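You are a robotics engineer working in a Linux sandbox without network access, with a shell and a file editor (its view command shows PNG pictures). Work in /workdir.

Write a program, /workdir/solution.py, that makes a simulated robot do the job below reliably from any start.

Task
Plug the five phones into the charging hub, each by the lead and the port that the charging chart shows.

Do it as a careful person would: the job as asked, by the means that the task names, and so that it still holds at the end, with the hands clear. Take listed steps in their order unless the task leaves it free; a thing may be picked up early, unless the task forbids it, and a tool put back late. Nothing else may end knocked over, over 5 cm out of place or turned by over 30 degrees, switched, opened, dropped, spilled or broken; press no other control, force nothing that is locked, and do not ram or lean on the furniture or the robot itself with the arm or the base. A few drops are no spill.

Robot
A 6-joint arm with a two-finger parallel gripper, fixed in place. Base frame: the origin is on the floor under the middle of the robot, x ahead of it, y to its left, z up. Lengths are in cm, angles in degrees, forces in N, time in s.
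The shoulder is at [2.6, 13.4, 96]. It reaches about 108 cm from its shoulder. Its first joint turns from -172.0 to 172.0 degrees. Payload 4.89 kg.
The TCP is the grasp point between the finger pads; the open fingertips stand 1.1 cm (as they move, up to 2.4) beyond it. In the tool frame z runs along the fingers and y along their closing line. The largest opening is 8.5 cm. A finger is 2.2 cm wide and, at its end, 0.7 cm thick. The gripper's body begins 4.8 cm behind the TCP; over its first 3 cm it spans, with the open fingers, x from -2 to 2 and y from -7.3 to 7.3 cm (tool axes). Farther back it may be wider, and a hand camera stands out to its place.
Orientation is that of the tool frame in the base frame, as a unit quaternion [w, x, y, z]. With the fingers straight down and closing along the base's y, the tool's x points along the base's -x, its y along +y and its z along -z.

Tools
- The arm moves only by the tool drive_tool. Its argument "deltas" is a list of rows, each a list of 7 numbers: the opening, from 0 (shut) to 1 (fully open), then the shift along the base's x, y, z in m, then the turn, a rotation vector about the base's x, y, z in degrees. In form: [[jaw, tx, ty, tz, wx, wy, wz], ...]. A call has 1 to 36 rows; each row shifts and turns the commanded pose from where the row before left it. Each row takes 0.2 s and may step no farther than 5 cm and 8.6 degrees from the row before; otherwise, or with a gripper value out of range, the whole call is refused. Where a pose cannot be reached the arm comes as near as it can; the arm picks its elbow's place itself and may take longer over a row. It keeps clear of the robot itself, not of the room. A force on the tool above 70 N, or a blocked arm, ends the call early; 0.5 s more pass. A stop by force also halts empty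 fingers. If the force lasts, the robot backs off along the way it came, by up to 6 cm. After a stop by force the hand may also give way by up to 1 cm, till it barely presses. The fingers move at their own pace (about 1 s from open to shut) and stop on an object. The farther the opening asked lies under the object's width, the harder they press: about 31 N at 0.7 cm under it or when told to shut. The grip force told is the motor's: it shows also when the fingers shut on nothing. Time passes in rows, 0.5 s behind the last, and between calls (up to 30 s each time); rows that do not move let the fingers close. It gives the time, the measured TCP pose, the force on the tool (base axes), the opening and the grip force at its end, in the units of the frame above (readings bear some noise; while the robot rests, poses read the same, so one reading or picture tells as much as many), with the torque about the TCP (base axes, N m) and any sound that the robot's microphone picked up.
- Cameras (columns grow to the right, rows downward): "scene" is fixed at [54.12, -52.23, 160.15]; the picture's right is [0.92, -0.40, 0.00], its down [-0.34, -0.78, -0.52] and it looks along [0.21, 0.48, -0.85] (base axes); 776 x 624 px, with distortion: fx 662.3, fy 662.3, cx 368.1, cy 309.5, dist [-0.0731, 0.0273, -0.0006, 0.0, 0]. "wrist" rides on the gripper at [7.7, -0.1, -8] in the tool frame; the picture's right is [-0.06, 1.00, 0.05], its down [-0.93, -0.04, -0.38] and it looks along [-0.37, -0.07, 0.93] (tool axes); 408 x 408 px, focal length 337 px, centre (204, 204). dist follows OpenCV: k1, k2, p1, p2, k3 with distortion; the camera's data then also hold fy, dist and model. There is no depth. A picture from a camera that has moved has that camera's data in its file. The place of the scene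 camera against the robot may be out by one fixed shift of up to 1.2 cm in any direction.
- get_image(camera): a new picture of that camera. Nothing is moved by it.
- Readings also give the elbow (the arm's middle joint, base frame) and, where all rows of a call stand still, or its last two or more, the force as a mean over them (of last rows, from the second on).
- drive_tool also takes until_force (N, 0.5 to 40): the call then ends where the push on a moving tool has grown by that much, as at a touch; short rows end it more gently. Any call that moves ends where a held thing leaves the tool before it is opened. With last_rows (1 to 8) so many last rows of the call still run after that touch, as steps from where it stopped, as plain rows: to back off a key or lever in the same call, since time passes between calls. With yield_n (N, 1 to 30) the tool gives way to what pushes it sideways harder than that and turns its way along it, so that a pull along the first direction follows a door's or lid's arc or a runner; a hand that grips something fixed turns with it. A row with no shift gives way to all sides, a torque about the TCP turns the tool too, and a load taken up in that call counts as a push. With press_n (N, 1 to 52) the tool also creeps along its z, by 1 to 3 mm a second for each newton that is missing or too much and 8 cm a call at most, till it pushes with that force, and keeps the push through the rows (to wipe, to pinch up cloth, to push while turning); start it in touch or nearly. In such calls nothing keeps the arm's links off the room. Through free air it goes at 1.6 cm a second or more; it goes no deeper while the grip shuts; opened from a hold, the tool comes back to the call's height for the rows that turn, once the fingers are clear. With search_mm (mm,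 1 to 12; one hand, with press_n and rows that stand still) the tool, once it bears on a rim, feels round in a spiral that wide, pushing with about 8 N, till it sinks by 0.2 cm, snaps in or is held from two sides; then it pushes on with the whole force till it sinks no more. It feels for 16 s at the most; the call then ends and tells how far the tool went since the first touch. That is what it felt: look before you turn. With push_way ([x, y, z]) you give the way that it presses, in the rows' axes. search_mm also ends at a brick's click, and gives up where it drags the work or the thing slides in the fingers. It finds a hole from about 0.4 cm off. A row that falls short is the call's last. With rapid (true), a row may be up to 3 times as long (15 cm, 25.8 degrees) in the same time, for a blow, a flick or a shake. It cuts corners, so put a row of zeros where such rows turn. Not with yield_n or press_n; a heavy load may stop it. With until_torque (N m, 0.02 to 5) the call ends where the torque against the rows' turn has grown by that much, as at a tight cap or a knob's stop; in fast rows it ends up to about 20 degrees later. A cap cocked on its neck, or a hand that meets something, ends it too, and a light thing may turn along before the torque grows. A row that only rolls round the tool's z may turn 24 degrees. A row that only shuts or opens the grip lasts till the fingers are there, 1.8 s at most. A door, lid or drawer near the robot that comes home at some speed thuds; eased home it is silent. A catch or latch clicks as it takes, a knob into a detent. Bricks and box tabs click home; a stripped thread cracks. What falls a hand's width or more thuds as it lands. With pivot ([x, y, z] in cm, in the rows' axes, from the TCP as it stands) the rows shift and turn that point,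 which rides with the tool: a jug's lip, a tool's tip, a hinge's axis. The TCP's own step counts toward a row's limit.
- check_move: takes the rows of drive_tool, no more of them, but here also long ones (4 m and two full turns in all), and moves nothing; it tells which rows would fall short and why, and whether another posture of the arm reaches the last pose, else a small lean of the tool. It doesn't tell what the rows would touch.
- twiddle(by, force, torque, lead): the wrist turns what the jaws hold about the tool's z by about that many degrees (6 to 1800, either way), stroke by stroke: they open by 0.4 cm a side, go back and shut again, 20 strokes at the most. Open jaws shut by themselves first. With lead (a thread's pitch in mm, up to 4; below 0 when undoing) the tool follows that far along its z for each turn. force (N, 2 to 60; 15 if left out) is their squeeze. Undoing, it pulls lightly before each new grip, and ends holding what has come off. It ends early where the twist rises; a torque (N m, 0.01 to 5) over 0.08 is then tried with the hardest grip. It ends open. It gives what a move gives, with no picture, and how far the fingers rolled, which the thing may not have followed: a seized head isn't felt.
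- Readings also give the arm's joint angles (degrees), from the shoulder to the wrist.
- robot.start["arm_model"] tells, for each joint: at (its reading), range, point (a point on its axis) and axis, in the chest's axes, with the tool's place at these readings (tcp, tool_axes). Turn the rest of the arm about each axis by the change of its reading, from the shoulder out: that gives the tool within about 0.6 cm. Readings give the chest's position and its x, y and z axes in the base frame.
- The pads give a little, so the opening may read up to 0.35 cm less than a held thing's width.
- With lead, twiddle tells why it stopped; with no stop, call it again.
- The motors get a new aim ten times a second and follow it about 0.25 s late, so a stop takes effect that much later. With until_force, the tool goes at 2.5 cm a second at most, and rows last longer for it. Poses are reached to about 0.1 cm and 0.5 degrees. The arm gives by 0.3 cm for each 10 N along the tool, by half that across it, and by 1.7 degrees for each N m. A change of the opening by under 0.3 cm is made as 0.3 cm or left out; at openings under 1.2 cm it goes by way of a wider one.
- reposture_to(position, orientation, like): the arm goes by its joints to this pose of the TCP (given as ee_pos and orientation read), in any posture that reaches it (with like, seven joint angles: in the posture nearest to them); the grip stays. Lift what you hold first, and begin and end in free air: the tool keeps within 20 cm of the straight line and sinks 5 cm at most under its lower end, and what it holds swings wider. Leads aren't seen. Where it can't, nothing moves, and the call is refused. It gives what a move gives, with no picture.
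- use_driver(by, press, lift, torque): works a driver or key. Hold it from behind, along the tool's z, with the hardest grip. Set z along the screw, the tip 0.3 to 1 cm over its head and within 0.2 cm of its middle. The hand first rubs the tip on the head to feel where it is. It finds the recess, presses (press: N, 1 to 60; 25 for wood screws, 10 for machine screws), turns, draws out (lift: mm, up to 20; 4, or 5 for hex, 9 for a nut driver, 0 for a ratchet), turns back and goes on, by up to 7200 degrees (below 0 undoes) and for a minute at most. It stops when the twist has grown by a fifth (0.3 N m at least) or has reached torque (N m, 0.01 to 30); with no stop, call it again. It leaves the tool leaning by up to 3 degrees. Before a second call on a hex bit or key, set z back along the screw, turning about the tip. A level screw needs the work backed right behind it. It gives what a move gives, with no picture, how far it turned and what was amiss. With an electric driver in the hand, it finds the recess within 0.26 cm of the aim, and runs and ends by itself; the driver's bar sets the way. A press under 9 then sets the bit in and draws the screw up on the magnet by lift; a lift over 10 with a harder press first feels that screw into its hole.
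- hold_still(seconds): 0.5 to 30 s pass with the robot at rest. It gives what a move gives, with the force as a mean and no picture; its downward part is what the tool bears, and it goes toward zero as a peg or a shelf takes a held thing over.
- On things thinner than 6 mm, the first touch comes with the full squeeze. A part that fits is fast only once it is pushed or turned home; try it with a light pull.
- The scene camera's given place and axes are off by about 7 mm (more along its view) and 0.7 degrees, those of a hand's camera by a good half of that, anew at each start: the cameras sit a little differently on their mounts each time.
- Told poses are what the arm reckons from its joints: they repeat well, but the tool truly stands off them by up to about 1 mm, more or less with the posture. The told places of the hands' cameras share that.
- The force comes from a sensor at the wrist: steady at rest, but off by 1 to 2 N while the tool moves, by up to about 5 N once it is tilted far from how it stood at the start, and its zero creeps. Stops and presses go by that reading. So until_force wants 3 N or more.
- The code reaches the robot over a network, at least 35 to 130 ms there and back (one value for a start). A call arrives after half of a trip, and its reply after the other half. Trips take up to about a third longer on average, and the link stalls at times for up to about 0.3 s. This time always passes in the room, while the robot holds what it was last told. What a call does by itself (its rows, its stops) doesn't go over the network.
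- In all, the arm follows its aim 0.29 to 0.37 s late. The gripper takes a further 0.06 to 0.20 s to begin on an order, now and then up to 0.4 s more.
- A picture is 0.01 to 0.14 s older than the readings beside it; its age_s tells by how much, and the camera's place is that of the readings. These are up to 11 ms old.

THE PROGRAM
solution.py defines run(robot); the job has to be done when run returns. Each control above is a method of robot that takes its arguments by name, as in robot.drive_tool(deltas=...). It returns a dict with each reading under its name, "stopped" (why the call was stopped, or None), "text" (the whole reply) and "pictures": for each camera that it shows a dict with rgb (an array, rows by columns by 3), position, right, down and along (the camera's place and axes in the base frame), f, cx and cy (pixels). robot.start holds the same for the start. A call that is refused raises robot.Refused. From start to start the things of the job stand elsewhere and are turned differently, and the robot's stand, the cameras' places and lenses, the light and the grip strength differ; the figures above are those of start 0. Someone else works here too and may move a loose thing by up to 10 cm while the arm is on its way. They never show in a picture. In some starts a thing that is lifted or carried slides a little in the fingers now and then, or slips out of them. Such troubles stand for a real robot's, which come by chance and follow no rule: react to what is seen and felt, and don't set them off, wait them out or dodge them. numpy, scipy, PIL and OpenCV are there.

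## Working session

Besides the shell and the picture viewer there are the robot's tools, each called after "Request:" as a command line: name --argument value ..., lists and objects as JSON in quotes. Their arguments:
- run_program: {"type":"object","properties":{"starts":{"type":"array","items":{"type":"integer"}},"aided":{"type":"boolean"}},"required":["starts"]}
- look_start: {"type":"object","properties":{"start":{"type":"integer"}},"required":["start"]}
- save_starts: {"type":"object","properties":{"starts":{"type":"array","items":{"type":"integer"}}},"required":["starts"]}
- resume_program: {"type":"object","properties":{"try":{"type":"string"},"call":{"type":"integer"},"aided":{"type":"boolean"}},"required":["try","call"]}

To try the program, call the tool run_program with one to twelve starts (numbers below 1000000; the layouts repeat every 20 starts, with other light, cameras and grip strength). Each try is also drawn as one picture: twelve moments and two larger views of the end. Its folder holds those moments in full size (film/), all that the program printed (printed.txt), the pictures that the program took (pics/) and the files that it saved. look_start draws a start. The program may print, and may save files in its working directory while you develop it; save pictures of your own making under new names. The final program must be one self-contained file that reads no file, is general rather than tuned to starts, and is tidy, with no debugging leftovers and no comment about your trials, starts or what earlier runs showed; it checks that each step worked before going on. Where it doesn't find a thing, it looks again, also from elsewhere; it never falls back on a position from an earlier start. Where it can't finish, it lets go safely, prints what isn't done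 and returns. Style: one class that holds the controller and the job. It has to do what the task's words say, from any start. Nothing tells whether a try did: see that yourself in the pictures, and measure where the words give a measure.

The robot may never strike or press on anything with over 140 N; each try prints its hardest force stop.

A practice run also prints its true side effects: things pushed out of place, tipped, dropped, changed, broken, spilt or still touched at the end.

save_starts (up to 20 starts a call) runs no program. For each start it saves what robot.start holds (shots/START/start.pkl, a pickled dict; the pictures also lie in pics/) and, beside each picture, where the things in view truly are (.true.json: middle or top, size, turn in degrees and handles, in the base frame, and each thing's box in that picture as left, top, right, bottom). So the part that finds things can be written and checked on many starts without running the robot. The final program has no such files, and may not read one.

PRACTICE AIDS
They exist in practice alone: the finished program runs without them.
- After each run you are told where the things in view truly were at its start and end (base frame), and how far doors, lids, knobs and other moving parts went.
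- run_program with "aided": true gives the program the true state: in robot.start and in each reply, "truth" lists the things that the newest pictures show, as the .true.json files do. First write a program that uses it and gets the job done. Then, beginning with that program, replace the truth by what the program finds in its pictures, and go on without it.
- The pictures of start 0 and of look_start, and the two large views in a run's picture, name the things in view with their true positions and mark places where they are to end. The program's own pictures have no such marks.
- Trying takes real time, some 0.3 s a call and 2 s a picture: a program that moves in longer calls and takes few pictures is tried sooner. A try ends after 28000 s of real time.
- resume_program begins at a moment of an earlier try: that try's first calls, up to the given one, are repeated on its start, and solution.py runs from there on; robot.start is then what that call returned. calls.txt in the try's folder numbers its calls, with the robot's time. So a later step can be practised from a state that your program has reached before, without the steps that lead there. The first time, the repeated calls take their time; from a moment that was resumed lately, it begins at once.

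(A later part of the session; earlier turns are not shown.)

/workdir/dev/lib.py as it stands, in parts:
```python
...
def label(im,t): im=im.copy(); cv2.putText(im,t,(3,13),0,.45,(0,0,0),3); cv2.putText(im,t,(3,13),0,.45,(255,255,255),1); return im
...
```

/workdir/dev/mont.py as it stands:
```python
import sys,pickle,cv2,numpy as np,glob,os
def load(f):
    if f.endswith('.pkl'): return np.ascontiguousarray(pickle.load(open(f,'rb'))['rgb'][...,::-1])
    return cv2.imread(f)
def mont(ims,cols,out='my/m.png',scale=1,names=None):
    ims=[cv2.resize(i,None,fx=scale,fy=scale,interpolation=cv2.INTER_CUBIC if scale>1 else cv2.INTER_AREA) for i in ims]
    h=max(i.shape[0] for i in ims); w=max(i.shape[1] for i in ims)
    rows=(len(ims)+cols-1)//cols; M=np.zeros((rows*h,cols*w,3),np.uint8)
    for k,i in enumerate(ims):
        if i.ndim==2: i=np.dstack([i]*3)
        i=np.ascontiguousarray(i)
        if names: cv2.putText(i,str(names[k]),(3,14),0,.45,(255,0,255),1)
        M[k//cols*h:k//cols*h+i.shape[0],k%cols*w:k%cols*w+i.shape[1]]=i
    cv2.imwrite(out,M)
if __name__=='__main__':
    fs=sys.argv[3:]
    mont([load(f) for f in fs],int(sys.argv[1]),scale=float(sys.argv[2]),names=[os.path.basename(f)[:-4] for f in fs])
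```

View /workdir/runs/049_start8006/film.png

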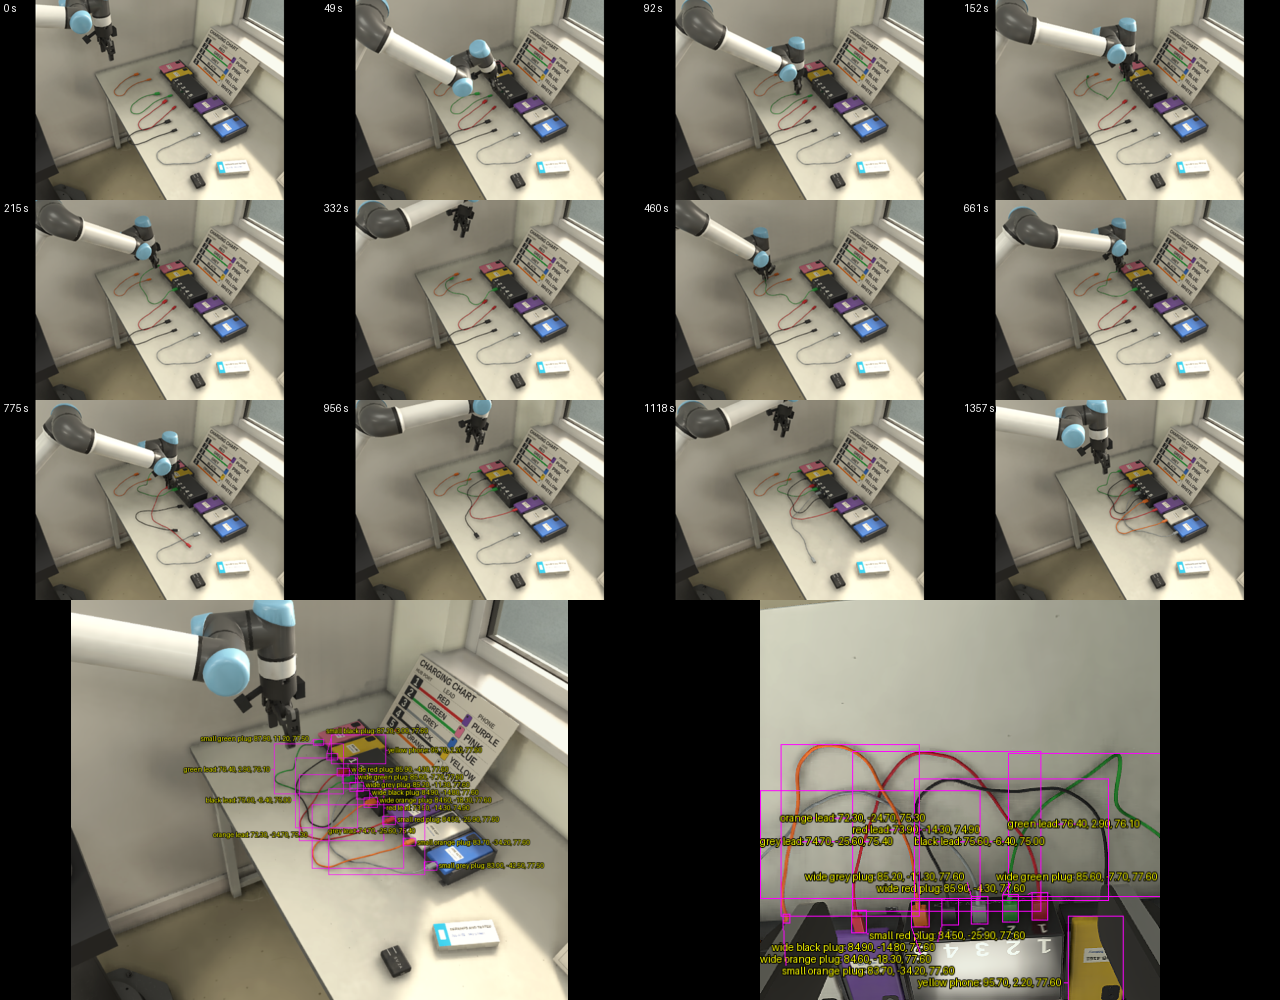

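```bash
cd /workdir && cat runs/049_*/printed.txt; cp solution.py solution_v49.py; cat src/60_setup.py
```

```text
    # ------------------------------------------------------------ learning the station

    def set_front(self, origin, along):
        """Fixes the line of the ports' faces by a point on it and its direction."""
        self.yaw = wrap(2 * bearing(along) - 180) / 2
        self.origin, self.ahead, self.left = origin, heading(self.yaw), heading(self.yaw + 90)
        self.table = origin[2] - PORT_HEIGHT

    def find_row(self):
        """Finds the row of phones from above; gives the middles of those that stand out."""
        height, views = max(self.aim[2], 105.0), []
        for pitch, yaw in ((25, 0), (20, -20), (20, 20), (5, 0)):
            for side, pan in ((-15, -25), (-15, 5), (0, -15), (12, -15), (12, 10)):
                self.move((52, side, height), (yaw + pan, pitch, 0), FULL_OPENING, rest=2)
                views.append(self.look())
            row = phone_row(rough_phones(views))
            if row:
                self.set_front(row.middles.mean(0), row.along)
                self.origin = self.origin - self.ahead * row.length / 2
                return row.middles
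        raise RuntimeError("the phones were not found")

    def scan_row(self, right, left, distance, tilt):
        """Overlapping pictures of the row's front."""
        sides = np.linspace(right, left, int((left - right) / 6.5) + 2)
        if (self.aim - self.origin) @ self.left > sides.mean():
            sides = sides[::-1]
        return [self.look_at(self.origin + side * self.left, distance, tilt, lean=20) for side in sides]

    def orbit(self, point):
        """Pictures of one point of the row from many sides."""
        return [self.look_at(point, distance, tilt, yaw, roll, lean=22) for distance, tilt, yaw, roll in (
            (19, 65, 0, 0), (20, 55, 30, 0), (20, 42, 20, -20), (20, 55, 0, -25), (20, 38, 0, 0),
            (20, 55, 0, 25), (20, 42, -20, 20), (20, 55, -30, 0), (17, 50, 0, 0))]

    def calibrate(self, views, hub, ports):
        """Learns from many views of the ports how the hand camera really sits, and corrects all by it."""
        sightings = [sight_port(views, "hub", port, self.left, 1.0)[0] for port in hub]
        sightings += [sight_port(views, "phone", port, self.left, 0.4)[0] for port in ports]
        error, places, misfit = fit_mount(sightings, [*hub, *ports])
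        if misfit > 0.6 or np.linalg.norm(error[:3]) > 2:
            return views, None, ports
        self.mount_error = self.mount_error + error
        self.eye = remounted(self.eye, error)
        self.set_front(places[:COUNT].mean(0), places[0] - places[COUNT - 1])
        return [remounted(view, error) for view in views], places[:COUNT], places[COUNT:]

    def find_station(self):
        """The hub's ports from 1 to 5, the phones' ports, and the phones' colours."""
        known, views = self.find_row(), []
        for distance, tilt, beyond in ((21, 55, 3), (19, 64, 8), (23, 48, 8)):
            sides = self.side_of(known)
            scan = self.scan_row(sides.min() - beyond, sides.max() + beyond, distance, tilt)
            hub = even_row(find_ports(scan, "hub", self.origin, self.left, 50, 3.5), self.left)
            if hub is not None:
                views, hub, _ = self.calibrate(views + scan + self.orbit(hub.mean(0)), hub, [])
            if hub is None:
                continue
            ports = [port for port in find_ports(views, "phone", self.origin, self.left, 55, 1.2)
                     if np.linalg.norm(hub - port, axis=1).min() > 4.5 and abs(port[2] - self.origin[2]) < 0.8
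                     and abs((port - self.origin) @ self.ahead) < 2.2]
            if len(ports) >= COUNT:
                views, hub, ports = self.calibrate(views, hub, ports[:COUNT])
                if hub is not None:
                    return hub, ports, [self.phone_colour(views, port) for port in ports]
            known = np.vstack([known, *ports])
        raise RuntimeError("the ports of the hub and the phones were not all found")

    def phone_colour(self, views, port):
        """The colour of the phone round a port, against that of the table before it."""
        face = lattice(port, self.left, np.r_[-2.5:-0.9:0.2, 1.0:2.6:0.2], UP, steps(0.2, 0.1))
        table = lattice(port - PORT_HEIGHT * UP - 5 * self.ahead, self.left, steps(6, 0.5), self.ahead, steps(2, 0.5))
        view = max(views, key=lambda v: in_sight(v, face).mean() * in_sight(v, table).mean()
                   - 0.01 * abs((v.position - port) @ self.left))
        return np.median(sample(view, face), axis=(0, 1)) / np.median(sample(view, table), axis=(0, 1))

    def read_chart(self, phone_colours):
        """For each port of the hub, the colour of its lead and the index of its phone."""
        for side, distance, tilt in ((0, 44, 62), (0, 52, 70), (8, 46, 55), (-8, 46, 55), (16, 52, 62), (-16, 52, 62)):
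            middle = self.origin + 25 * self.ahead + side * self.left + 7 * UP
            rows = chart_rows(self.look_at(middle, distance, tilt, lean=20), middle, self.left)
            if rows:
                phones, difference = pair_colours([phone for _, phone in rows], phone_colours)
                if difference < 0.7:
                    return [lead for lead, _ in rows], phones
        raise RuntimeError("the charging chart could not be read")
```

Request:
run_program --starts '[8010,8013,8014,8015,8016,8017,8018,8019,8023,8032,8037,8043]'

```text
start 8010: the program ran to its end; ended at 927 s after 713 calls; force stops 0; side effects: none; picture: runs/050_start8010/film.png
truly, at the start (base frame, cm): red lead middle [60.7, -15.0, 74.2]; wide red plug middle [73.0, -17.1, 74.4], turned -81.0 degrees; small red plug middle [71.4, -21.6, 74.3], turned -94.0 degrees; green lead middle [60.7, 10.4, 74.1]; wide green plug middle [68.4, 23.1, 74.4], turned -77.0 degrees; small green plug middle [68.7, 12.1, 74.3], turned -106.0 degrees; grey lead middle [55.8, -34.7, 74.1]; wide grey plug middle [66.1, -28.2, 74.4], turned -67.0 degrees; small grey plug middle [69.4, -33.4, 74.3], turned -77.0 degrees; black lead middle [51.7, -18.6, 74.1]; wide black plug middle [59.7, -14.2, 74.4], turned -100.0 degrees; small black plug middle [67.9, -22.7, 74.3], turned -94.0 degrees; orange lead middle [43.1, 17.2, 74.0]; wide orange plug middle [57.4, 21.6, 74.4], turned -77.0 degrees; small orange plug middle [50.3, 8.8, 74.3], turned -172.0 degrees; pink phone middle [81.4, 20.5, 78.1], turned -90.0 degrees
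truly, at the end (base frame, cm): red lead middle [62.0, -3.9, 75.4]; wide red plug middle [72.4, 4.7, 78.1], turned -89.0 degrees; small red plug middle [73.0, -16.9, 78.1], turned -90.0 degrees; green lead middle [61.4, 11.4, 75.8]; wide green plug middle [72.4, 1.2, 78.1], turned -90.0 degrees; small green plug middle [72.8, 20.4, 78.1], turned 90.0 degrees; grey lead middle [63.2, -18.0, 75.8]; wide grey plug middle [72.4, -2.3, 78.1], turned -88.0 degrees; small grey plug middle [73.1, -33.7, 78.1], turned -90.0 degrees; black lead middle [63.0, 5.7, 77.2]; wide black plug middle [72.4, -5.8, 78.1], turned -90.0 degrees; small black plug middle [72.9, 12.0, 78.1], turned 90.0 degrees; orange lead middle [60.8, -18.2, 75.6]; wide orange plug middle [72.4, -9.3, 78.1], turned -89.0 degrees; small orange plug middle [73.1, -25.3, 78.1], turned -90.0 degrees; yellow phone middle [81.5, 12.1, 78.1], turned -90.0 degrees

start 8013: the program ran to its end; ended at 983 s after 795 calls; force stops 0; side effects: none; picture: runs/050_start8013/film.png
truly, at the start (base frame, cm): red lead middle [62.5, 9.2, 73.3]; wide red plug middle [74.8, 9.7, 73.6], turned -100.0 degrees; small red plug middle [73.8, 0.0, 73.5], turned -133.0 degrees; green lead middle [60.4, 31.1, 73.3]; wide green plug middle [73.2, 27.5, 73.6], turned -120.0 degrees; small green plug middle [69.8, 21.9, 73.5], turned -120.0 degrees; grey lead middle [58.8, -22.4, 73.3]; wide grey plug middle [70.8, -15.9, 73.6], turned -122.0 degrees; small grey plug middle [70.6, -32.7, 73.5], turned -101.0 degrees; black lead middle [45.5, -1.4, 73.3]; wide black plug middle [55.0, -0.4, 73.6], turned -129.0 degrees; small black plug middle [57.4, 2.1, 73.5], turned -127.0 degrees; orange lead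 middle [51.9, 36.4, 73.3]; wide orange plug middle [65.2, 38.3, 73.6], turned -125.0 degrees; small orange plug middle [59.6, 23.2, 73.5], turned -148.0 degrees; purple phone middle [85.3, -5.8, 77.6], turned -88.0 degrees
truly, at the end (base frame, cm): red lead middle [64.3, 4.5, 74.7]; wide red plug middle [75.6, 14.8, 77.3], turned -88.0 degrees; small red plug middle [75.9, -6.1, 77.6], turned -88.0 degrees; green lead middle [65.5, 21.2, 76.5]; wide green plug middle [75.7, 11.3, 77.3], turned -88.0 degrees; small green plug middle [74.9, 30.9, 77.7], turned 92.0 degrees; grey lead middle [66.7, -8.6, 75.4]; wide grey plug middle [75.8, 7.8, 77.3], turned -88.0 degrees; small grey plug middle [76.5, -24.3, 77.6], turned -89.0 degrees; black lead middle [68.6, 10.5, 76.1]; wide black plug middle [75.9, 4.3, 77.3], turned 92.0 degrees; small black plug middle [75.2, 21.7, 77.6], turned -88.0 degrees; orange lead middle [64.0, -8.1, 75.2]; wide orange plug middle [75.9, 0.8, 77.3], turned -88.0 degrees; small orange plug middle [76.2, -15.2, 77.6], turned -89.0 degrees; purple phone middle [85.3, -5.8, 77.6], turned -88.0 degrees

start 8014: the program ran to its end; ended at 1758 s after 1340 calls; force stops 0; side effects: none; picture: runs/050_start8014/film.png
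truly, at the start (base frame, cm): red lead middle [54.1, -6.6, 72.9]; wide red plug middle [66.7, -10.4, 73.0], turned -140.0 degrees; small red plug middle [60.2, -19.1, 73.0], turned -110.0 degrees; green lead middle [61.7, 1.5, 72.8]; wide green plug middle [75.7, -0.3, 73.0], turned -126.0 degrees; small green plug middle [70.0, 0.5, 73.0], turned -48.0 degrees; grey lead middle [45.3, -28.5, 72.7]; wide grey plug middle [55.8, -23.7, 73.0], turned -129.0 degrees; small grey plug middle [58.9, -35.0, 73.0], turned -99.0 degrees; black lead middle [60.6, -34.2, 72.8]; wide black plug middle [71.6, -26.9, 73.0], turned -71.0 degrees; small black plug middle [73.7, -33.2, 73.0], turned -71.0 degrees; orange lead middle [50.2, 2.6, 72.9]; wide orange plug middle [62.4, 11.1, 73.0], turned -50.0 degrees; small orange plug middle [61.9, 1.9, 73.0], turned -76.0 degrees; purple phone middle [85.0, -26.1, 77.1], turned -93.0 degrees
truly, at the end (base frame, cm): red lead middle [65.0, -13.5, 74.3]; wide red plug middle [76.9, -4.9, 76.7], turned -92.0 degrees; small red plug middle [75.7, -25.7, 77.1], turned -93.0 degrees; green lead middle [64.2, 0.1, 73.9]; wide green plug middle [76.7, -8.4, 76.8], turned -94.0 degrees; small green plug middle [61.7, 15.4, 73.0], turned -7.0 degrees; grey lead middle [66.4, -27.6, 74.6]; wide grey plug middle [76.6, -12.0, 76.8], turned -92.0 degrees; small grey plug middle [74.8, -44.1, 77.1], turned -93.0 degrees; black lead middle [65.2, -5.5, 75.8]; wide black plug middle [76.4, -15.4, 76.7], turned -93.0 degrees; small black plug middle [76.9, 2.0, 77.1], turned 88.0 degrees; orange lead middle [63.7, -25.6, 74.4]; wide orange plug middle [76.2, -18.9, 76.8], turned -92.0 degrees; small orange plug middle [75.2, -34.9, 77.0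], turned -93.0 degrees; pink phone middle [75.6, 11.2, 75.7], turned -93.0 degrees
Not sure: the lead for port 1 snapped into the hub, but was not seen in place.
Not sure: the lead for port 1 snapped into the phone, but was not seen in place.
Not sure: the lead for port 2 snapped into the hub, but was not seen in place.
Not done: the lead for port 2 is not plugged into the phone.
Not sure: the lead for port 3 snapped into the hub, but was not seen in place.
Not sure: the lead for port 3 snapped into the phone, but was not seen in place.
Not sure: the lead for port 4 snapped into the hub, but was not seen in place.
Not sure: the lead for port 4 snapped into the phone, but was not seen in place.
Not sure: the lead for port 5 snapped into the hub, but was not seen in place.
Not sure: the lead for port 5 snapped into the phone, but was not seen in place.

start 8015: the program ran to its end; ended at 1158 s after 868 calls; force stops 0; side effects: none; picture: runs/050_start8015/film.png
truly, at the start (base frame, cm): red lead middle [55.4, 3.9, 72.8]; wide red plug middle [67.3, 9.9, 73.0], turned -69.0 degrees; small red plug middle [68.5, 1.7, 73.0], turned -83.0 degrees; green lead middle [52.0, 12.9, 72.8]; wide green plug middle [60.1, 21.1, 73.0], turned -73.0 degrees; small green plug middle [65.6, 17.2, 73.0], turned -51.0 degrees; grey lead middle [58.7, -24.3, 72.9]; wide grey plug middle [68.5, -23.7, 73.1], turned -60.0 degrees; small grey plug middle [71.3, -28.0, 73.0], turned -87.0 degrees; black lead middle [48.2, -6.7, 72.9]; wide black plug middle [55.9, 3.8, 73.1], turned -41.0 degrees; small black plug middle [60.7, -3.7, 73.0], turned -98.0 degrees; orange lead middle [53.8, 40.6, 72.8]; small orange plug middle [60.0, 34.1, 73.0], turned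 -78.0 degrees; boxed phone middle [69.4, -37.1, 73.5], turned -50.0 degrees; charger middle [51.9, -50.8, 73.4], turned -33.0 degrees
truly, at the end (base frame, cm): red lead middle [58.7, 4.8, 74.2]; wide red plug middle [69.1, 16.5, 76.8], turned -84.0 degrees; small red plug middle [71.2, -4.6, 76.9], turned -85.0 degrees; green lead middle [57.2, 21.7, 75.7]; wide green plug middle [69.4, 13.0, 76.8], turned -85.0 degrees; small green plug middle [67.9, 32.3, 77.0], turned 95.0 degrees; grey lead middle [62.0, -6.4, 74.9]; wide grey plug middle [69.7, 9.5, 76.8], turned -84.0 degrees; small grey plug middle [72.7, -22.1, 77.0], turned -85.0 degrees; black lead middle [62.2, 10.5, 74.9]; wide black plug middle [70.0, 6.0, 76.7], turned -85.0 degrees; small black plug middle [68.6, 23.6, 76.9], turned -85.0 degrees; orange lead middle [59.2, -6.1, 74.2]; wide orange plug middle [70.3, 2.5, 76.7], turned -84.0 degrees; small orange plug middle [71.9, -13.4, 76.9], turned -86.0 degrees; purple phone middle [80.1, -3.9, 77.0], turned -85.0 degrees

start 8016: the program ran to its end; ended at 955 s after 731 calls; force stops 0; side effects: none; picture: runs/050_start8016/film.png
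truly, at the start (base frame, cm): red lead middle [51.4, -22.2, 73.4]; wide red plug middle [63.5, -15.7, 73.6], turned -53.0 degrees; small red plug middle [61.2, -19.1, 73.6], turned -60.0 degrees; green lead middle [53.7, -7.7, 73.3]; wide green plug middle [62.6, -2.4, 73.6], turned -70.0 degrees; small green plug middle [69.3, -8.9, 73.5], turned -86.0 degrees; grey lead middle [53.0, -36.9, 73.3]; wide grey plug middle [65.8, -32.3, 73.6], turned -119.0 degrees; small grey plug middle [64.7, -42.4, 73.5], turned -77.0 degrees; black lead middle [46.7, -33.0, 73.4]; wide black plug middle [57.8, -25.9, 73.6], turned -85.0 degrees; small black plug middle [60.6, -38.4, 73.5], turned -96.0 degrees; orange lead middle [52.5, 15.9, 73.3]; wide orange plug middle [67.3, 10.7, 73.6], turned -133.0 degrees; small orange plug middle [58.0, 7.9, 73.5], turned -100.0 degrees; charger middle [48.5, -67.8, 74.0], turned -62.0 degrees
truly, at the end (base frame, cm): red lead middle [59.3, -15.9, 74.7]; wide red plug middle [70.9, -5.2, 77.3], turned -89.0 degrees; small red plug middle [70.4, -26.0, 77.7], turned -92.0 degrees; green lead middle [60.7, 1.5, 76.5]; wide green plug middle [70.9, -8.7, 77.4], turned -91.0 degrees; small green plug middle [70.7, 10.9, 77.7], turned 90.0 degrees; grey lead middle [61.0, -28.1, 75.6]; wide grey plug middle [70.8, -12.2, 77.3], turned -90.0 degrees; small grey plug middle [70.3, -44.4, 77.7], turned -91.0 degrees; black lead middle [60.3, -5.5, 75.0]; wide black plug middle [70.8, -15.7, 77.3], turned -90.0 degrees; small black plug middle [70.7, 1.8, 77.7], turned -92.0 degrees; orange lead middle [58.5, -27.5, 74.9]; wide orange plug middle [70.8, -19.2, 77.3], turned -90.0 degrees; small orange plug middle [70.4, -35.2, 77.7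], turned -91.0 degrees; purple phone middle [79.9, -26.1, 77.7], turned -90.0 degrees

start 8017: the program ran to its end; ended at 1011 s after 875 calls; force stops 0; side effects: none; picture: runs/050_start8017/film.png
truly, at the start (base frame, cm): red lead middle [66.9, -1.0, 73.9]; wide red plug middle [78.0, 1.9, 74.2], turned -121.0 degrees; small red plug middle [79.9, -4.3, 74.1], turned -69.0 degrees; green lead middle [72.5, 6.5, 74.1]; wide green plug middle [78.2, 15.4, 74.2], turned -74.0 degrees; small green plug middle [86.9, 12.1, 74.1], turned -66.0 degrees; grey lead middle [60.6, -21.9, 73.9]; wide grey plug middle [66.4, -10.4, 74.2], turned -2.0 degrees; small grey plug middle [70.2, -16.6, 74.3], turned -86.0 degrees; black lead middle [72.2, -15.5, 74.0]; wide black plug middle [82.1, -6.7, 74.2], turned -63.0 degrees; small black plug middle [85.0, -12.6, 74.1], turned -63.0 degrees; orange lead middle [70.3, 32.3, 73.9]; wide orange plug middle [80.7, 25.3, 74.2], turned -148.0 degrees; small orange plug middle [75.8, 20.4, 74.1], turned -171.0 degrees
truly, at the end (base frame, cm): red lead middle [77.9, 2.9, 75.5]; wide red plug middle [89.0, 14.2, 77.9], turned -87.0 degrees; small red plug middle [89.6, -6.6, 78.3], turned -88.0 degrees; green lead middle [78.1, 19.6, 75.3]; wide green plug middle [89.1, 10.7, 77.9], turned -87.0 degrees; small green plug middle [87.9, 30.4, 78.3], turned -91.0 degrees; grey lead middle [81.1, -9.5, 75.4]; wide grey plug middle [89.3, 7.2, 77.9], turned -87.0 degrees; small grey plug middle [90.4, -24.9, 78.3], turned -89.0 degrees; black lead middle [79.0, 13.7, 75.7]; wide black plug middle [89.4, 3.7, 77.9], turned -87.0 degrees; small black plug middle [88.4, 21.1, 78.3], turned -88.0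 degrees; orange lead middle [77.8, -8.2, 75.6]; wide orange plug middle [89.6, 0.2, 77.9], turned -87.0 degrees; small orange plug middle [90.0, -15.8, 78.3], turned -87.0 degrees; purple phone middle [99.0, -6.2, 78.3], turned -88.0 degrees

start 8018: the program ran to its end; ended at 1100 s after 926 calls; force stops 0; side effects: none; picture: runs/050_start8018/film.png
truly, at the start (base frame, cm): red lead middle [68.7, -15.0, 73.0]; wide red plug middle [80.5, -8.8, 73.2], turned -80.0 degrees; small red plug middle [81.5, -15.8, 73.2], turned -74.0 degrees; green lead middle [67.4, 10.7, 73.0]; wide green plug middle [77.9, 7.4, 73.2], turned -90.0 degrees; small green plug middle [78.7, 4.7, 73.1], turned -105.0 degrees; grey lead middle [70.0, -34.7, 73.0]; wide grey plug middle [83.8, -34.2, 73.2], turned -75.0 degrees; small grey plug middle [79.8, -42.3, 73.1], turned -104.0 degrees; black lead middle [67.7, -19.7, 73.0]; wide black plug middle [81.1, -20.3, 73.2], turned -104.0 degrees; small black plug middle [78.7, -26.5, 73.1], turned -109.0 degrees; orange lead middle [60.4, 15.1, 73.0]; wide orange plug middle [74.4, 19.1, 73.2], turned -107.0 degrees; small orange plug middle [70.3, 4.6, 73.1], turned -95.0 degrees
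truly, at the end (base frame, cm): red lead middle [74.9, -9.8, 74.4]; wide red plug middle [86.1, 1.3, 77.0], turned -90.0 degrees; small red plug middle [86.6, -20.1, 77.0], turned -91.0 degrees; green lead middle [76.3, 6.9, 75.7]; wide green plug middle [86.1, -2.2, 77.0], turned -90.0 degrees; small green plug middle [86.6, 17.1, 77.0], turned 90.0 degrees; grey lead middle [76.9, -21.1, 74.7]; wide grey plug middle [86.1, -5.7, 77.0], turned -90.0 degrees; small grey plug middle [86.6, -37.2, 77.0], turned -90.0 degrees; black lead middle [76.1, -1.1, 74.4]; wide black plug middle [86.1, -9.2, 76.9], turned -90.0 degrees; small black plug middle [86.6, 8.6, 77.0], turned -90.0 degrees; orange lead middle [74.4, -19.9, 74.6]; wide orange plug middle [86.1, -12.7, 76.9], turned -90.0 degrees; small orange plug middle [86.6, -28.7, 77.0], turned -90.0 degrees; yellow phone middle [95.3, 8.6, 77.0], turned -90.0 degrees

start 8019: the program ran to its end; ended at 962 s after 718 calls; force stops 0; side effects: none; picture: runs/050_start8019/film.png
truly, at the start (base frame, cm): red lead middle [57.2, 5.7, 73.5]; wide red plug middle [68.1, 15.7, 73.7], turned -72.0 degrees; small red plug middle [70.3, 2.4, 73.7], turned -71.0 degrees; green lead middle [53.8, 23.4, 73.5]; wide green plug middle [66.9, 21.6, 73.7], turned -125.0 degrees; small green plug middle [63.5, 18.5, 73.7], turned -73.0 degrees; grey lead middle [60.8, -15.8, 73.5]; wide grey plug middle [72.5, -11.5, 73.7], turned -97.0 degrees; small grey plug middle [73.7, -18.5, 73.7], turned -62.0 degrees; black lead middle [62.0, -4.4, 73.5]; wide black plug middle [76.6, 1.3, 73.7], turned -69.0 degrees; small black plug middle [71.9, -9.9, 73.7], turned -91.0 degrees; orange lead middle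 [50.9, 39.0, 73.5]; wide orange plug middle [63.5, 41.4, 73.7], turned -72.0 degrees; small orange plug middle [60.9, 30.6, 73.7], turned -153.0 degrees
truly, at the end (base frame, cm): red lead middle [65.9, 7.4, 75.7]; wide red plug middle [76.4, 19.2, 77.5], turned -86.0 degrees; small red plug middle [78.2, -2.1, 77.6], turned -86.0 degrees; green lead middle [65.8, 22.8, 76.4]; wide green plug middle [76.6, 15.7, 77.5], turned 94.0 degrees; small green plug middle [75.6, 35.0, 77.6], turned -86.0 degrees; grey lead middle [68.7, -3.8, 75.3]; wide grey plug middle [76.9, 12.2, 77.5], turned -86.0 degrees; small grey plug middle [79.4, -19.4, 77.6], turned -86.0 degrees; black lead middle [65.5, 17.3, 75.1]; wide black plug middle [77.1, 8.7, 77.5], turned -86.0 degrees; small black plug middle [76.2, 26.4, 77.6], turned -86.0 degrees; orange lead middle [66.0, -3.4, 75.2]; wide orange plug middle [77.4, 5.2, 77.5], turned -86.0 degrees; small orange plug middle [78.8, -10.7, 77.6], turned -86.0 degrees; yellow phone middle [85.1, 27.0, 77.6], turned -86.0 degrees

start 8023: the program ran to its end; ended at 1266 s after 1043 calls; force stops 0; side effects: none; picture: runs/050_start8023/film.png
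truly, at the start (base frame, cm): red lead middle [47.6, 1.3, 72.5]; wide red plug middle [60.3, 6.0, 72.8], turned -101.0 degrees; small red plug middle [59.7, -0.5, 72.7], turned -80.0 degrees; green lead middle [52.1, 19.8, 72.7]; wide green plug middle [66.7, 18.4, 72.8], turned -124.0 degrees; small green plug middle [60.6, 11.6, 72.7], turned -108.0 degrees; grey lead middle [56.5, -17.6, 72.7]; wide grey plug middle [69.4, -20.4, 72.8], turned -111.0 degrees; small grey plug middle [66.5, -25.9, 72.7], turned -117.0 degrees; black lead middle [57.8, -14.4, 72.7]; wide black plug middle [69.0, -7.0, 72.8], turned -69.0 degrees; small black plug middle [70.7, -13.4, 72.7], turned -72.0 degrees; orange lead middle [52.8, 24.0, 72.6]; wide orange plug middle [62.3, 32.2, 72.8], turned -24.0 degrees; small orange plug middle [63.0, 25.4, 72.7], turned -113.0 degrees
truly, at the end (base frame, cm): red lead middle [59.1, 0.8, 74.3]; wide red plug middle [69.8, 12.6, 76.6], turned -85.0 degrees; small red plug middle [71.3, -8.3, 76.8], turned -86.0 degrees; green lead middle [60.9, 14.2, 74.9]; wide green plug middle [70.0, 9.1, 76.6], turned -85.0 degrees; small green plug middle [68.4, 28.6, 76.8], turned -85.0 degrees; grey lead middle [62.3, -11.2, 74.1]; wide grey plug middle [70.3, 5.6, 76.5], turned -84.0 degrees; small grey plug middle [72.8, -26.3, 76.8], turned -86.0 degrees; black lead middle [58.5, 10.2, 74.1]; wide black plug middle [70.6, 2.1, 76.5], turned -85.0 degrees; small black plug middle [69.1, 19.6, 76.8], turned -86.0 degrees; orange lead middle [59.4, -9.9, 74.1]; wide orange plug middle [70.9, -1.4, 76.5], turned -84.0 degrees; small orange plug middle [72.0, -17.3, 76.8], turned -86.0 degrees; yellow phone middle [78.3, 20.3, 76.8], turned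 -85.0 degrees
Not sure: the lead for port 3 snapped into the phone, but was not seen in place.

start 8032: the program ran to its end; ended at 1943 s after 1521 calls; force stops 0; side effects: none; picture: runs/050_start8032/film.png
truly, at the start (base frame, cm): red lead middle [62.2, 11.8, 73.3]; wide red plug middle [74.7, 9.2, 73.3], turned -153.0 degrees; small red plug middle [72.0, 7.5, 73.3], turned -89.0 degrees; green lead middle [61.4, 19.8, 73.2]; wide green plug middle [75.3, 26.7, 73.3], turned -77.0 degrees; small green plug middle [71.7, 18.5, 73.3], turned -75.0 degrees; grey lead middle [74.1, -16.4, 73.1]; wide grey plug middle [85.6, -20.4, 73.3], turned -149.0 degrees; small grey plug middle [84.4, -24.1, 73.3], turned -105.0 degrees; black lead middle [73.8, -5.4, 73.1]; wide black plug middle [84.6, -7.3, 73.3], turned -145.0 degrees; small black plug middle [85.9, -12.2, 73.3], turned -110.0 degrees; orange lead middle [65.8, 34.2, 73.1]; wide orange plug middle [76.5, 36.5, 73.3], turned -102.0 degrees; small orange plug middle [79.8, 34.1, 73.3], turned -73.0 degrees
truly, at the end (base frame, cm): red lead middle [73.8, 6.4, 74.3]; wide red plug middle [83.3, 19.6, 77.1], turned -83.0 degrees; small red plug middle [86.4, -1.8, 77.0], turned -83.0 degrees; green lead middle [77.8, 22.9, 75.6]; wide green plug middle [83.7, 16.2, 77.1], turned -84.0 degrees; small green plug middle [82.0, 35.3, 77.1], turned 97.0 degrees; grey lead middle [77.1, -4.1, 74.8]; wide grey plug middle [84.1, 12.6, 77.1], turned -83.0 degrees; small grey plug middle [88.4, -18.4, 77.0], turned -84.0 degrees; black lead middle [70.0, 19.8, 73.8]; wide black plug middle [84.5, 9.2, 77.1], turned 96.0 degrees; small black plug middle [74.9, 36.8, 73.3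], turned 115.0 degrees; orange lead middle [74.2, -3.3, 74.7]; wide orange plug middle [84.9, 5.7, 77.1], turned -83.0 degrees; small orange plug middle [87.4, -10.1, 77.0], turned -83.0 degrees; yellow phone middle [77.4, 28.7, 73.5], turned -99.0 degrees
Not sure: the lead for port 1 snapped into the hub, but was not seen in place.
Not sure: the lead for port 1 snapped into the phone, but was not seen in place.
Not sure: the lead for port 2 snapped into the hub, but was not seen in place.
Not sure: the lead for port 2 snapped into the phone, but was not seen in place.
Not sure: the lead for port 3 snapped into the hub, but was not seen in place.
Not sure: the lead for port 3 snapped into the phone, but was not seen in place.
Not sure: the lead for port 4 snapped into the hub, but was not seen in place.
Not done: the lead for port 4 is not plugged into the phone.
Not sure: the lead for port 5 snapped into the hub, but was not seen in place.
Not sure: the lead for port 5 snapped into the phone, but was not seen in place.

start 8037: the program ran to its end; ended at 1102 s after 879 calls; force stops 0; side effects: none; picture: runs/050_start8037/film.png
truly, at the start (base frame, cm): red lead middle [66.9, -1.0, 73.9]; wide red plug middle [78.0, 1.9, 74.2], turned -121.0 degrees; small red plug middle [79.9, -4.3, 74.1], turned -69.0 degrees; green lead middle [72.5, 6.5, 74.1]; wide green plug middle [78.2, 15.4, 74.2], turned -74.0 degrees; small green plug middle [86.9, 12.0, 74.1], turned -66.0 degrees; grey lead middle [60.6, -21.9, 73.9]; wide grey plug middle [66.4, -10.4, 74.2], turned -2.0 degrees; small grey plug middle [70.2, -16.7, 74.3], turned -86.0 degrees; black lead middle [72.2, -15.5, 74.0]; wide black plug middle [82.1, -6.7, 74.2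], turned -63.0 degrees; small black plug middle [85.0, -12.6, 74.1], turned -63.0 degrees; orange lead middle [70.3, 32.3, 73.9]; wide orange plug middle [80.7, 25.3, 74.2], turned -148.0 degrees; small orange plug middle [75.8, 20.4, 74.1], turned -171.0 degrees
truly, at the end (base frame, cm): red lead middle [77.8, 3.7, 75.5]; wide red plug middle [89.0, 14.1, 77.9], turned -87.0 degrees; small red plug middle [89.6, -6.7, 78.3], turned -88.0 degrees; green lead middle [79.3, 22.3, 77.1]; wide green plug middle [89.1, 10.7, 77.9], turned -88.0 degrees; small green plug middle [88.0, 30.2, 78.3], turned 93.0 degrees; grey lead middle [81.0, -9.6, 75.5]; wide grey plug middle [89.3, 7.1, 77.9], turned -87.0 degrees; small grey plug middle [90.3, -25.0, 78.4], turned -90.0 degrees; black lead middle [78.6, 11.9, 77.0]; wide black plug middle [89.4, 3.7, 77.9], turned -87.0 degrees; small black plug middle [88.4, 21.0, 78.3], turned 93.0 degrees; orange lead middle [77.7, -8.3, 75.7]; wide orange plug middle [89.5, 0.1, 77.9], turned -87.0 degrees; small orange plug middle [90.0, -15.8, 78.3], turned -88.0 degrees; purple phone middle [99.0, -6.2, 78.3], turned -88.0 degrees

start 8043: the program ran to its end; ended at 1332 s after 1021 calls; force stops 0; side effects: none; picture: runs/050_start8043/film.png
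truly, at the start (base frame, cm): red lead middle [47.6, 1.3, 72.5]; wide red plug middle [60.3, 6.0, 72.8], turned -101.0 degrees; small red plug middle [59.7, -0.5, 72.7], turned -80.0 degrees; green lead middle [52.1, 19.8, 72.7]; wide green plug middle [66.7, 18.4, 72.8], turned -124.0 degrees; small green plug middle [60.6, 11.6, 72.7], turned -108.0 degrees; grey lead middle [56.5, -17.6, 72.7]; wide grey plug middle [69.4, -20.4, 72.8], turned -111.0 degrees; small grey plug middle [66.5, -25.9, 72.7], turned -117.0 degrees; black lead middle [57.8, -14.4, 72.7]; wide black plug middle [69.0, -7.0, 72.8], turned -69.0 degrees; small black plug middle [70.7, -13.4, 72.7], turned -72.0 degrees; orange lead middle [52.8, 24.0, 72.6]; wide orange plug middle [62.3, 32.2, 72.8], turned -24.0 degrees; small orange plug middle [63.0, 25.4, 72.7], turned -113.0 degrees; purple phone middle [80.5, -7.6, 76.8], turned -85.0 degrees
truly, at the end (base frame, cm): red lead middle [59.2, 1.2, 73.8]; wide red plug middle [69.7, 12.6, 76.5], turned -84.0 degrees; small red plug middle [71.3, -8.3, 76.8], turned -86.0 degrees; green lead middle [57.9, 19.0, 75.8]; wide green plug middle [70.1, 9.1, 76.5], turned -86.0 degrees; small green plug middle [68.4, 28.6, 76.8], turned 95.0 degrees; grey lead middle [62.2, -11.0, 74.2]; wide grey plug middle [70.3, 5.6, 76.5], turned -84.0 degrees; small grey plug middle [72.8, -26.3, 76.8], turned -86.0 degrees; black lead middle [58.1, 10.6, 74.8]; wide black plug middle [70.6, 2.2, 76.5], turned -86.0 degrees; small black plug middle [69.1, 19.6, 76.9], turned 95.0 degrees; orange lead middle [59.4, -9.7, 74.2]; wide orange plug middle [70.9, -1.4, 76.5], turned -85.0 degrees; small orange plug middle [72.1, -17.3, 76.8], turned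 -86.0 degrees; yellow phone middle [78.3, 20.3, 76.8], turned -85.0 degrees
```

```bash
cd /workdir && grep -H . runs/050_*/printed.txt
```

```text
runs/050_start8014/printed.txt:Not sure: the lead for port 1 snapped into the hub, but was not seen in place.
runs/050_start8014/printed.txt:Not sure: the lead for port 1 snapped into the phone, but was not seen in place.
runs/050_start8014/printed.txt:Not sure: the lead for port 2 snapped into the hub, but was not seen in place.
runs/050_start8014/printed.txt:Not done: the lead for port 2 is not plugged into the phone.
runs/050_start8014/printed.txt:Not sure: the lead for port 3 snapped into the hub, but was not seen in place.
runs/050_start8014/printed.txt:Not sure: the lead for port 3 snapped into the phone, but was not seen in place.
runs/050_start8014/printed.txt:Not sure: the lead for port 4 snapped into the hub, but was not seen in place.
runs/050_start8014/printed.txt:Not sure: the lead for port 4 snapped into the phone, but was not seen in place.
runs/050_start8014/printed.txt:Not sure: the lead for port 5 snapped into the hub, but was not seen in place.
runs/050_start8014/printed.txt:Not sure: the lead for port 5 snapped into the phone, but was not seen in place.
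runs/050_start8023/printed.txt:Not sure: the lead for port 3 snapped into the phone, but was not seen in place.
runs/050_start8032/printed.txt:Not sure: the lead for port 1 snapped into the hub, but was not seen in place.
runs/050_start8032/printed.txt:Not sure: the lead for port 1 snapped into the phone, but was not seen in place.
runs/050_start8032/printed.txt:Not sure: the lead for port 2 snapped into the hub, but was not seen in place.
runs/050_start8032/printed.txt:Not sure: the lead for port 2 snapped into the phone, but was not seen in place.
runs/050_start8032/printed.txt:Not sure: the lead for port 3 snapped into the hub, but was not seen in place.
runs/050_start8032/printed.txt:Not sure: the lead for port 3 snapped into the phone, but was not seen in place.
runs/050_start8032/printed.txt:Not sure: the lead for port 4 snapped into the hub, but was not seen in place.
runs/050_start8032/printed.txt:Not done: the lead for port 4 is not plugged into the phone.
runs/050_start8032/printed.txt:Not sure: the lead for port 5 snapped into the hub, but was not seen in place.
runs/050_start8032/printed.txt:Not sure: the lead for port 5 snapped into the phone, but was not seen in place.
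```

View /workdir/runs/050_start8014/film.png

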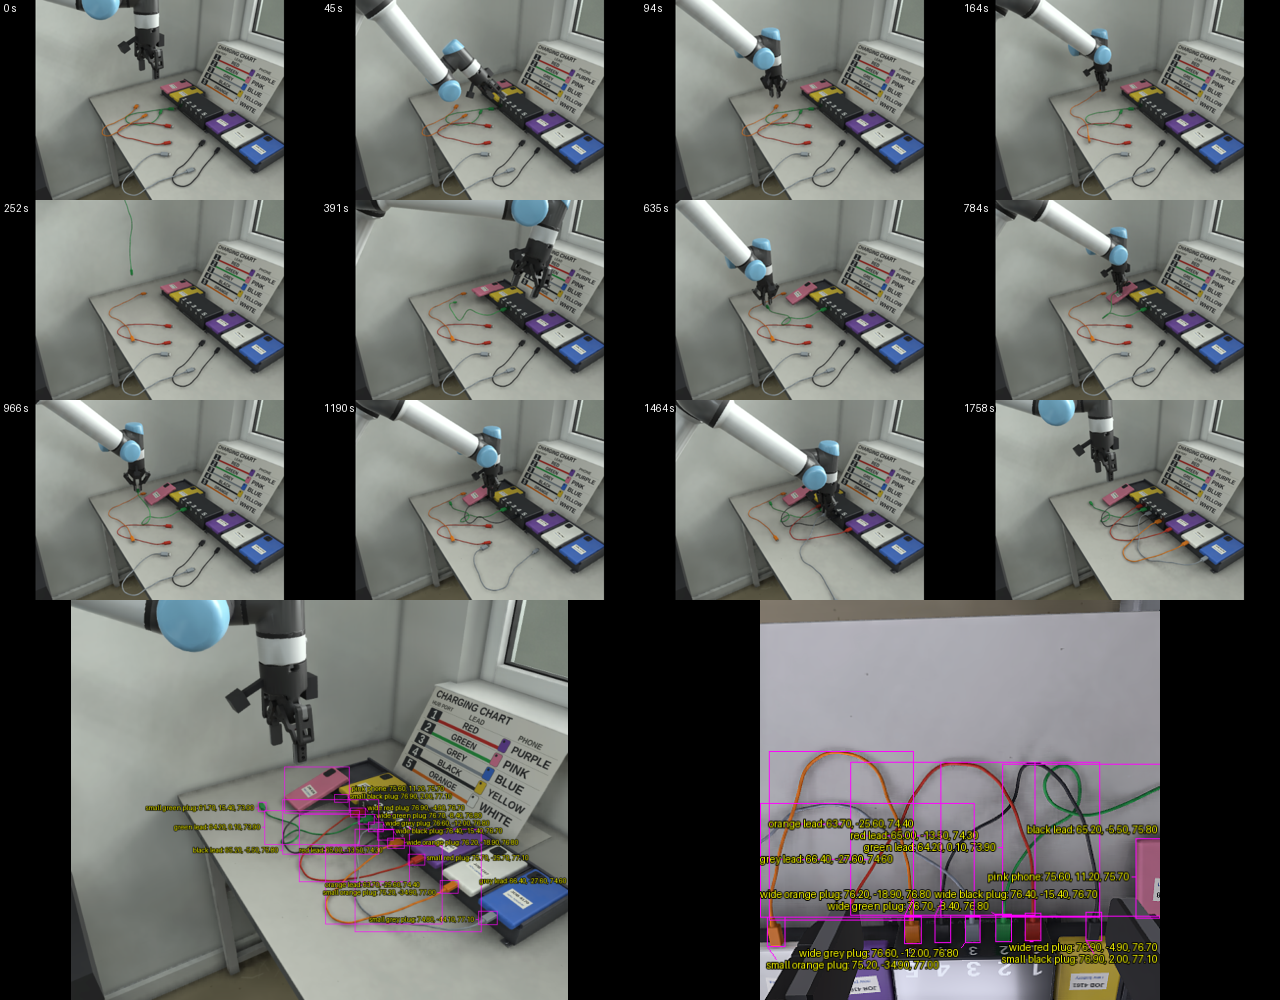

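```bash
cd /workdir && head -5 runs/050_start8014/calls.txt; sed -n 300,306p runs/050_start8014/calls.txt | cut -c1-300; ls runs/050_start8014/pics | wc -l; ls runs/050_start8014/pics | tail -4; sed -n '/^#10 /,/^#12 /p' runs/023_start4012/log.txt | cut -c1-190 | head -60
```

```text
1 2.5 s drive_tool
2 2.6 s get_image
3 4.5 s drive_tool
4 4.6 s get_image
5 6.6 s drive_tool
300 393.4 s get_image
301 394.2 s check_move
302 398.1 s drive_tool
303 398.3 s get_image
304 398.5 s check_move
305 400.0 s drive_tool
306 400.1 s get_image
466
986_wrist.json
986_wrist.png
989_wrist.json
989_wrist.png
#10 t=798 call=638 green
  101 wide green plug side 14.0 depth 9.9 yaw 120  
  fit z 0.47 [118.  -6.  -1.] sup 0.86 sw -0.05 (array([0.01, 0.  , 0.12]), 179, 90) | shift -0.91 skew 0 pitch 0 open 2.50 cost 2.6 SWEEP
  102 small green plug side 11.1 depth 4.6 yaw 75  
  fit z 0.41 [75. -3. -2.] sup 0.92 sw -0.06 (array([0.03, 0.12, 0.06]), 180, 90) | shift -0.20 skew 0 pitch 0 open 1.70 cost 3.5 
  take wide green plug True w 1.71 F 33.8 tips 0.12 dtable -0.03
  !!draw -1 [ 0.7  1.3  5.6 51.6] False
  MOVE False 691 [74.64, 24.88, 85.22] [-3.9, -0.7, 5.6] None row 1: the force on the tool changed by as much as was asked; th
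  MOVE False 692 [74.65, 24.81, 85.28] [-2.4, -0.5, 3.4] None row 3: the force on the tool changed by as much as was asked; th
  MOVE True 694 [74.6, 24.79, 87.19] [-0.6, -0.3, 0.3] thud 
  port moved [0. 0. 0.]
  NOT SEATED
  SURVEY? 11 small green plug None ([84.6, 28.5, 73.6], 88, [72.9, 74.2])
  !!DISTURBED small black plug 15.9 90
#11 t=893 call=719 green
  111 wide green plug side 24.8 depth 13.9 yaw 98  
  fit z 0.71 [99.  3. -5.] sup 0.91 sw -0.03 (array([ 0.01, -0.02,  0.03]), 179, 99) | shift 0.00 skew 0 pitch 0 open 2.50 cost 0.4 
  take wide green plug True w 1.68 F 33.8 tips 0.10 dtable -0.01
  !!SEAT roll 0 tilt 0 raised 0.26 [6.82 0.01 0.16]
  MOVE True 753 [74.16, 36.47, 110.98] [-2.0, 0.7, -1.4] pop 
  draw 68 [0.6 0.9 0.5 0.5 0.7 0.4] False
  !!  held 96.0 [ 0.02  0.01 -1.86] 100 to home [-1.76 -0.07  0.07]
      7 [-0.73  0.01 -0.18] [0.4, -0.3, -1.7] None w 1.71
      22 [-0.4   0.01 -0.16] [-1.0, -0.2, 0.1] None w 1.71
      40 [ 0.19  0.03 -0.12] [-3.7, -1.3, 1.6] snap w 1.68
    after 97.0 [-0.29  0.01 -1.8 ] 95 to home [-0.13  0.04 -0.13]
  MOVE False 818 [83.16, 19.66, 79.04] [-1.1, -0.2, 0.5] None row 7: the force on the tool changed by as much as was asked; th
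  !!CHECK h0 0.14/0.14 p0 -0.11/0.12 h1 0.12/0.13 h2 0.00/0.05 p2 -0.13/0.14 h3 0.04/0.07 p3 -0.38/11.45 h4 0.01/0.09 p4 -0.12/0.04
  moved small black plug 4.5 90
  laid cost 2.4 bend -100 side 31 depth 25 off [4.7 0.5 0.9] yaw -179 81 h 2.0
#12 t=1030 call=836 green
```

```bash
cd /workdir && cat > dev/pv.py <<'EOF'
# usage: pv.py run a-b  : the program's own pictures between two calls
import sys,glob,cv2,json,numpy as np
from lib import label,mont
r=sys.argv[1]; a,b=map(int,sys.argv[2].split('-')); skip=int(sys.argv[3]) if len(sys.argv)>3 else 1
T={int(l.split()[0]):l.split()[1] for l in open(f'/workdir/runs/{r}/calls.txt')}
fs=sorted((int(f.split('/')[-1].split('_')[0]),f) for f in glob.glob(f'/workdir/runs/{r}/pics/*.png'))
ims=[label(cv2.resize(cv2.imread(f),(256,256),interpolation=cv2.INTER_AREA),f'{n} {T.get(n)}') for n,f in fs if a<=n<=b][::skip]
print(len(ims)); mont(ims,6)
EOF
cd dev && python3 pv.py 050_start8014 170-345; awk '$1>=170&&$1<=310{printf "%s %s %s; ",$1,$2,substr($4,1,1)}' ../runs/050_start8014/calls.txt; ls ../runs/050_start8014/film
```

```text
26
170 199.1 d; 171 200.2 d; 172 201.4 d; 173 202.5 d; 174 203.6 d; 175 205.4 d; 176 208.1 d; 177 209.0 d; 178 210.3 d; 179 211.5 d; 180 213.2 d; 181 213.3 c; 182 219.8 d; 183 221.3 d; 184 222.9 d; 185 224.5 d; 186 226.2 d; 187 227.9 d; 188 229.6 d; 189 231.3 d; 190 233.1 d; 191 234.8 d; 192 236.7 d; 193 238.8 d; 194 241.4 d; 195 244.1 d; 196 244.3 c; 197 252.2 d; 198 260.1 d; 199 263.1 d; 200 265.3 d; 201 266.4 d; 202 267.5 d; 203 268.6 d; 204 269.8 d; 205 273.0 d; 206 275.4 d; 207 276.6 d; 208 277.7 d; 209 278.8 d; 210 278.9 c; 211 281.5 d; 212 281.6 g; 213 281.8 c; 214 283.7 d; 215 283.8 g; 216 284.0 c; 217 285.9 d; 218 286.0 g; 219 286.2 c; 220 288.1 d; 221 288.3 g; 222 288.5 c; 223 290.4 d; 224 290.5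 g; 225 291.3 c; 226 295.4 d; 227 295.5 g; 228 295.7 c; 229 297.2 d; 230 297.3 g; 231 297.5 c; 232 299.2 d; 233 299.5 g; 234 299.7 c; 235 301.4 d; 236 301.6 g; 237 302.5 c; 238 302.6 c; 239 305.1 d; 240 306.4 d; 241 308.9 d; 242 310.0 d; 243 311.1 d; 244 312.2 d; 245 313.4 d; 246 315.1 d; 247 316.4 d; 248 317.5 d; 249 317.6 g; 250 318.8 d; 251 320.5 d; 252 326.8 d; 253 328.8 d; 254 329.9 d; 255 331.0 d; 256 332.1 d; 257 333.3 d; 258 336.8 d; 259 338.2 d; 260 341.0 d; 261 342.5 d; 262 343.6 d; 263 344.9 d; 264 351.1 d; 265 353.9 d; 266 356.6 d; 267 357.7 d; 268 359.0 d; 269 360.5 d; 270 362.0 d; 271 363.5 d; 272 366.3 d; 273 370.6 d; 274 371.7 d; 275 372.8 d; 276 374.1 d; 277 374.3 c; 278 377.8 d; 279 377.9 g; 280 378.0 c; 281 379.6 d; 282 379.6 g; 283 379.8 c; 284 381.3 d; 285 381.4 g; 286 381.8 c; 287 384.3 d; 288 384.4 g; 289 384.6 c; 290 386.6 d; 291 386.7 g; 292 386.9 c; 293 388.8 d; 294 388.9 g; 295 389.1 c; 296 391.0 d; 297 391.1 g; 298 391.3 c; 299 393.3 d; 300 393.4 g; 301 394.2 c; 302 398.1 d; 303 398.3 g; 304 398.5 c; 305 400.0 d; 306 400.1 g; 307 400.3 c; 308 402.1 d; 309 402.2 g; 310 402.4 c; 00_0s.png
01_45s.png
02_94s.png
03_164s.png
04_252s.png
05_391s.png
06_635s.png
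07_784s.png
08_966s.png
09_1190s.png
10_1464s.png
11_1758s.png
```

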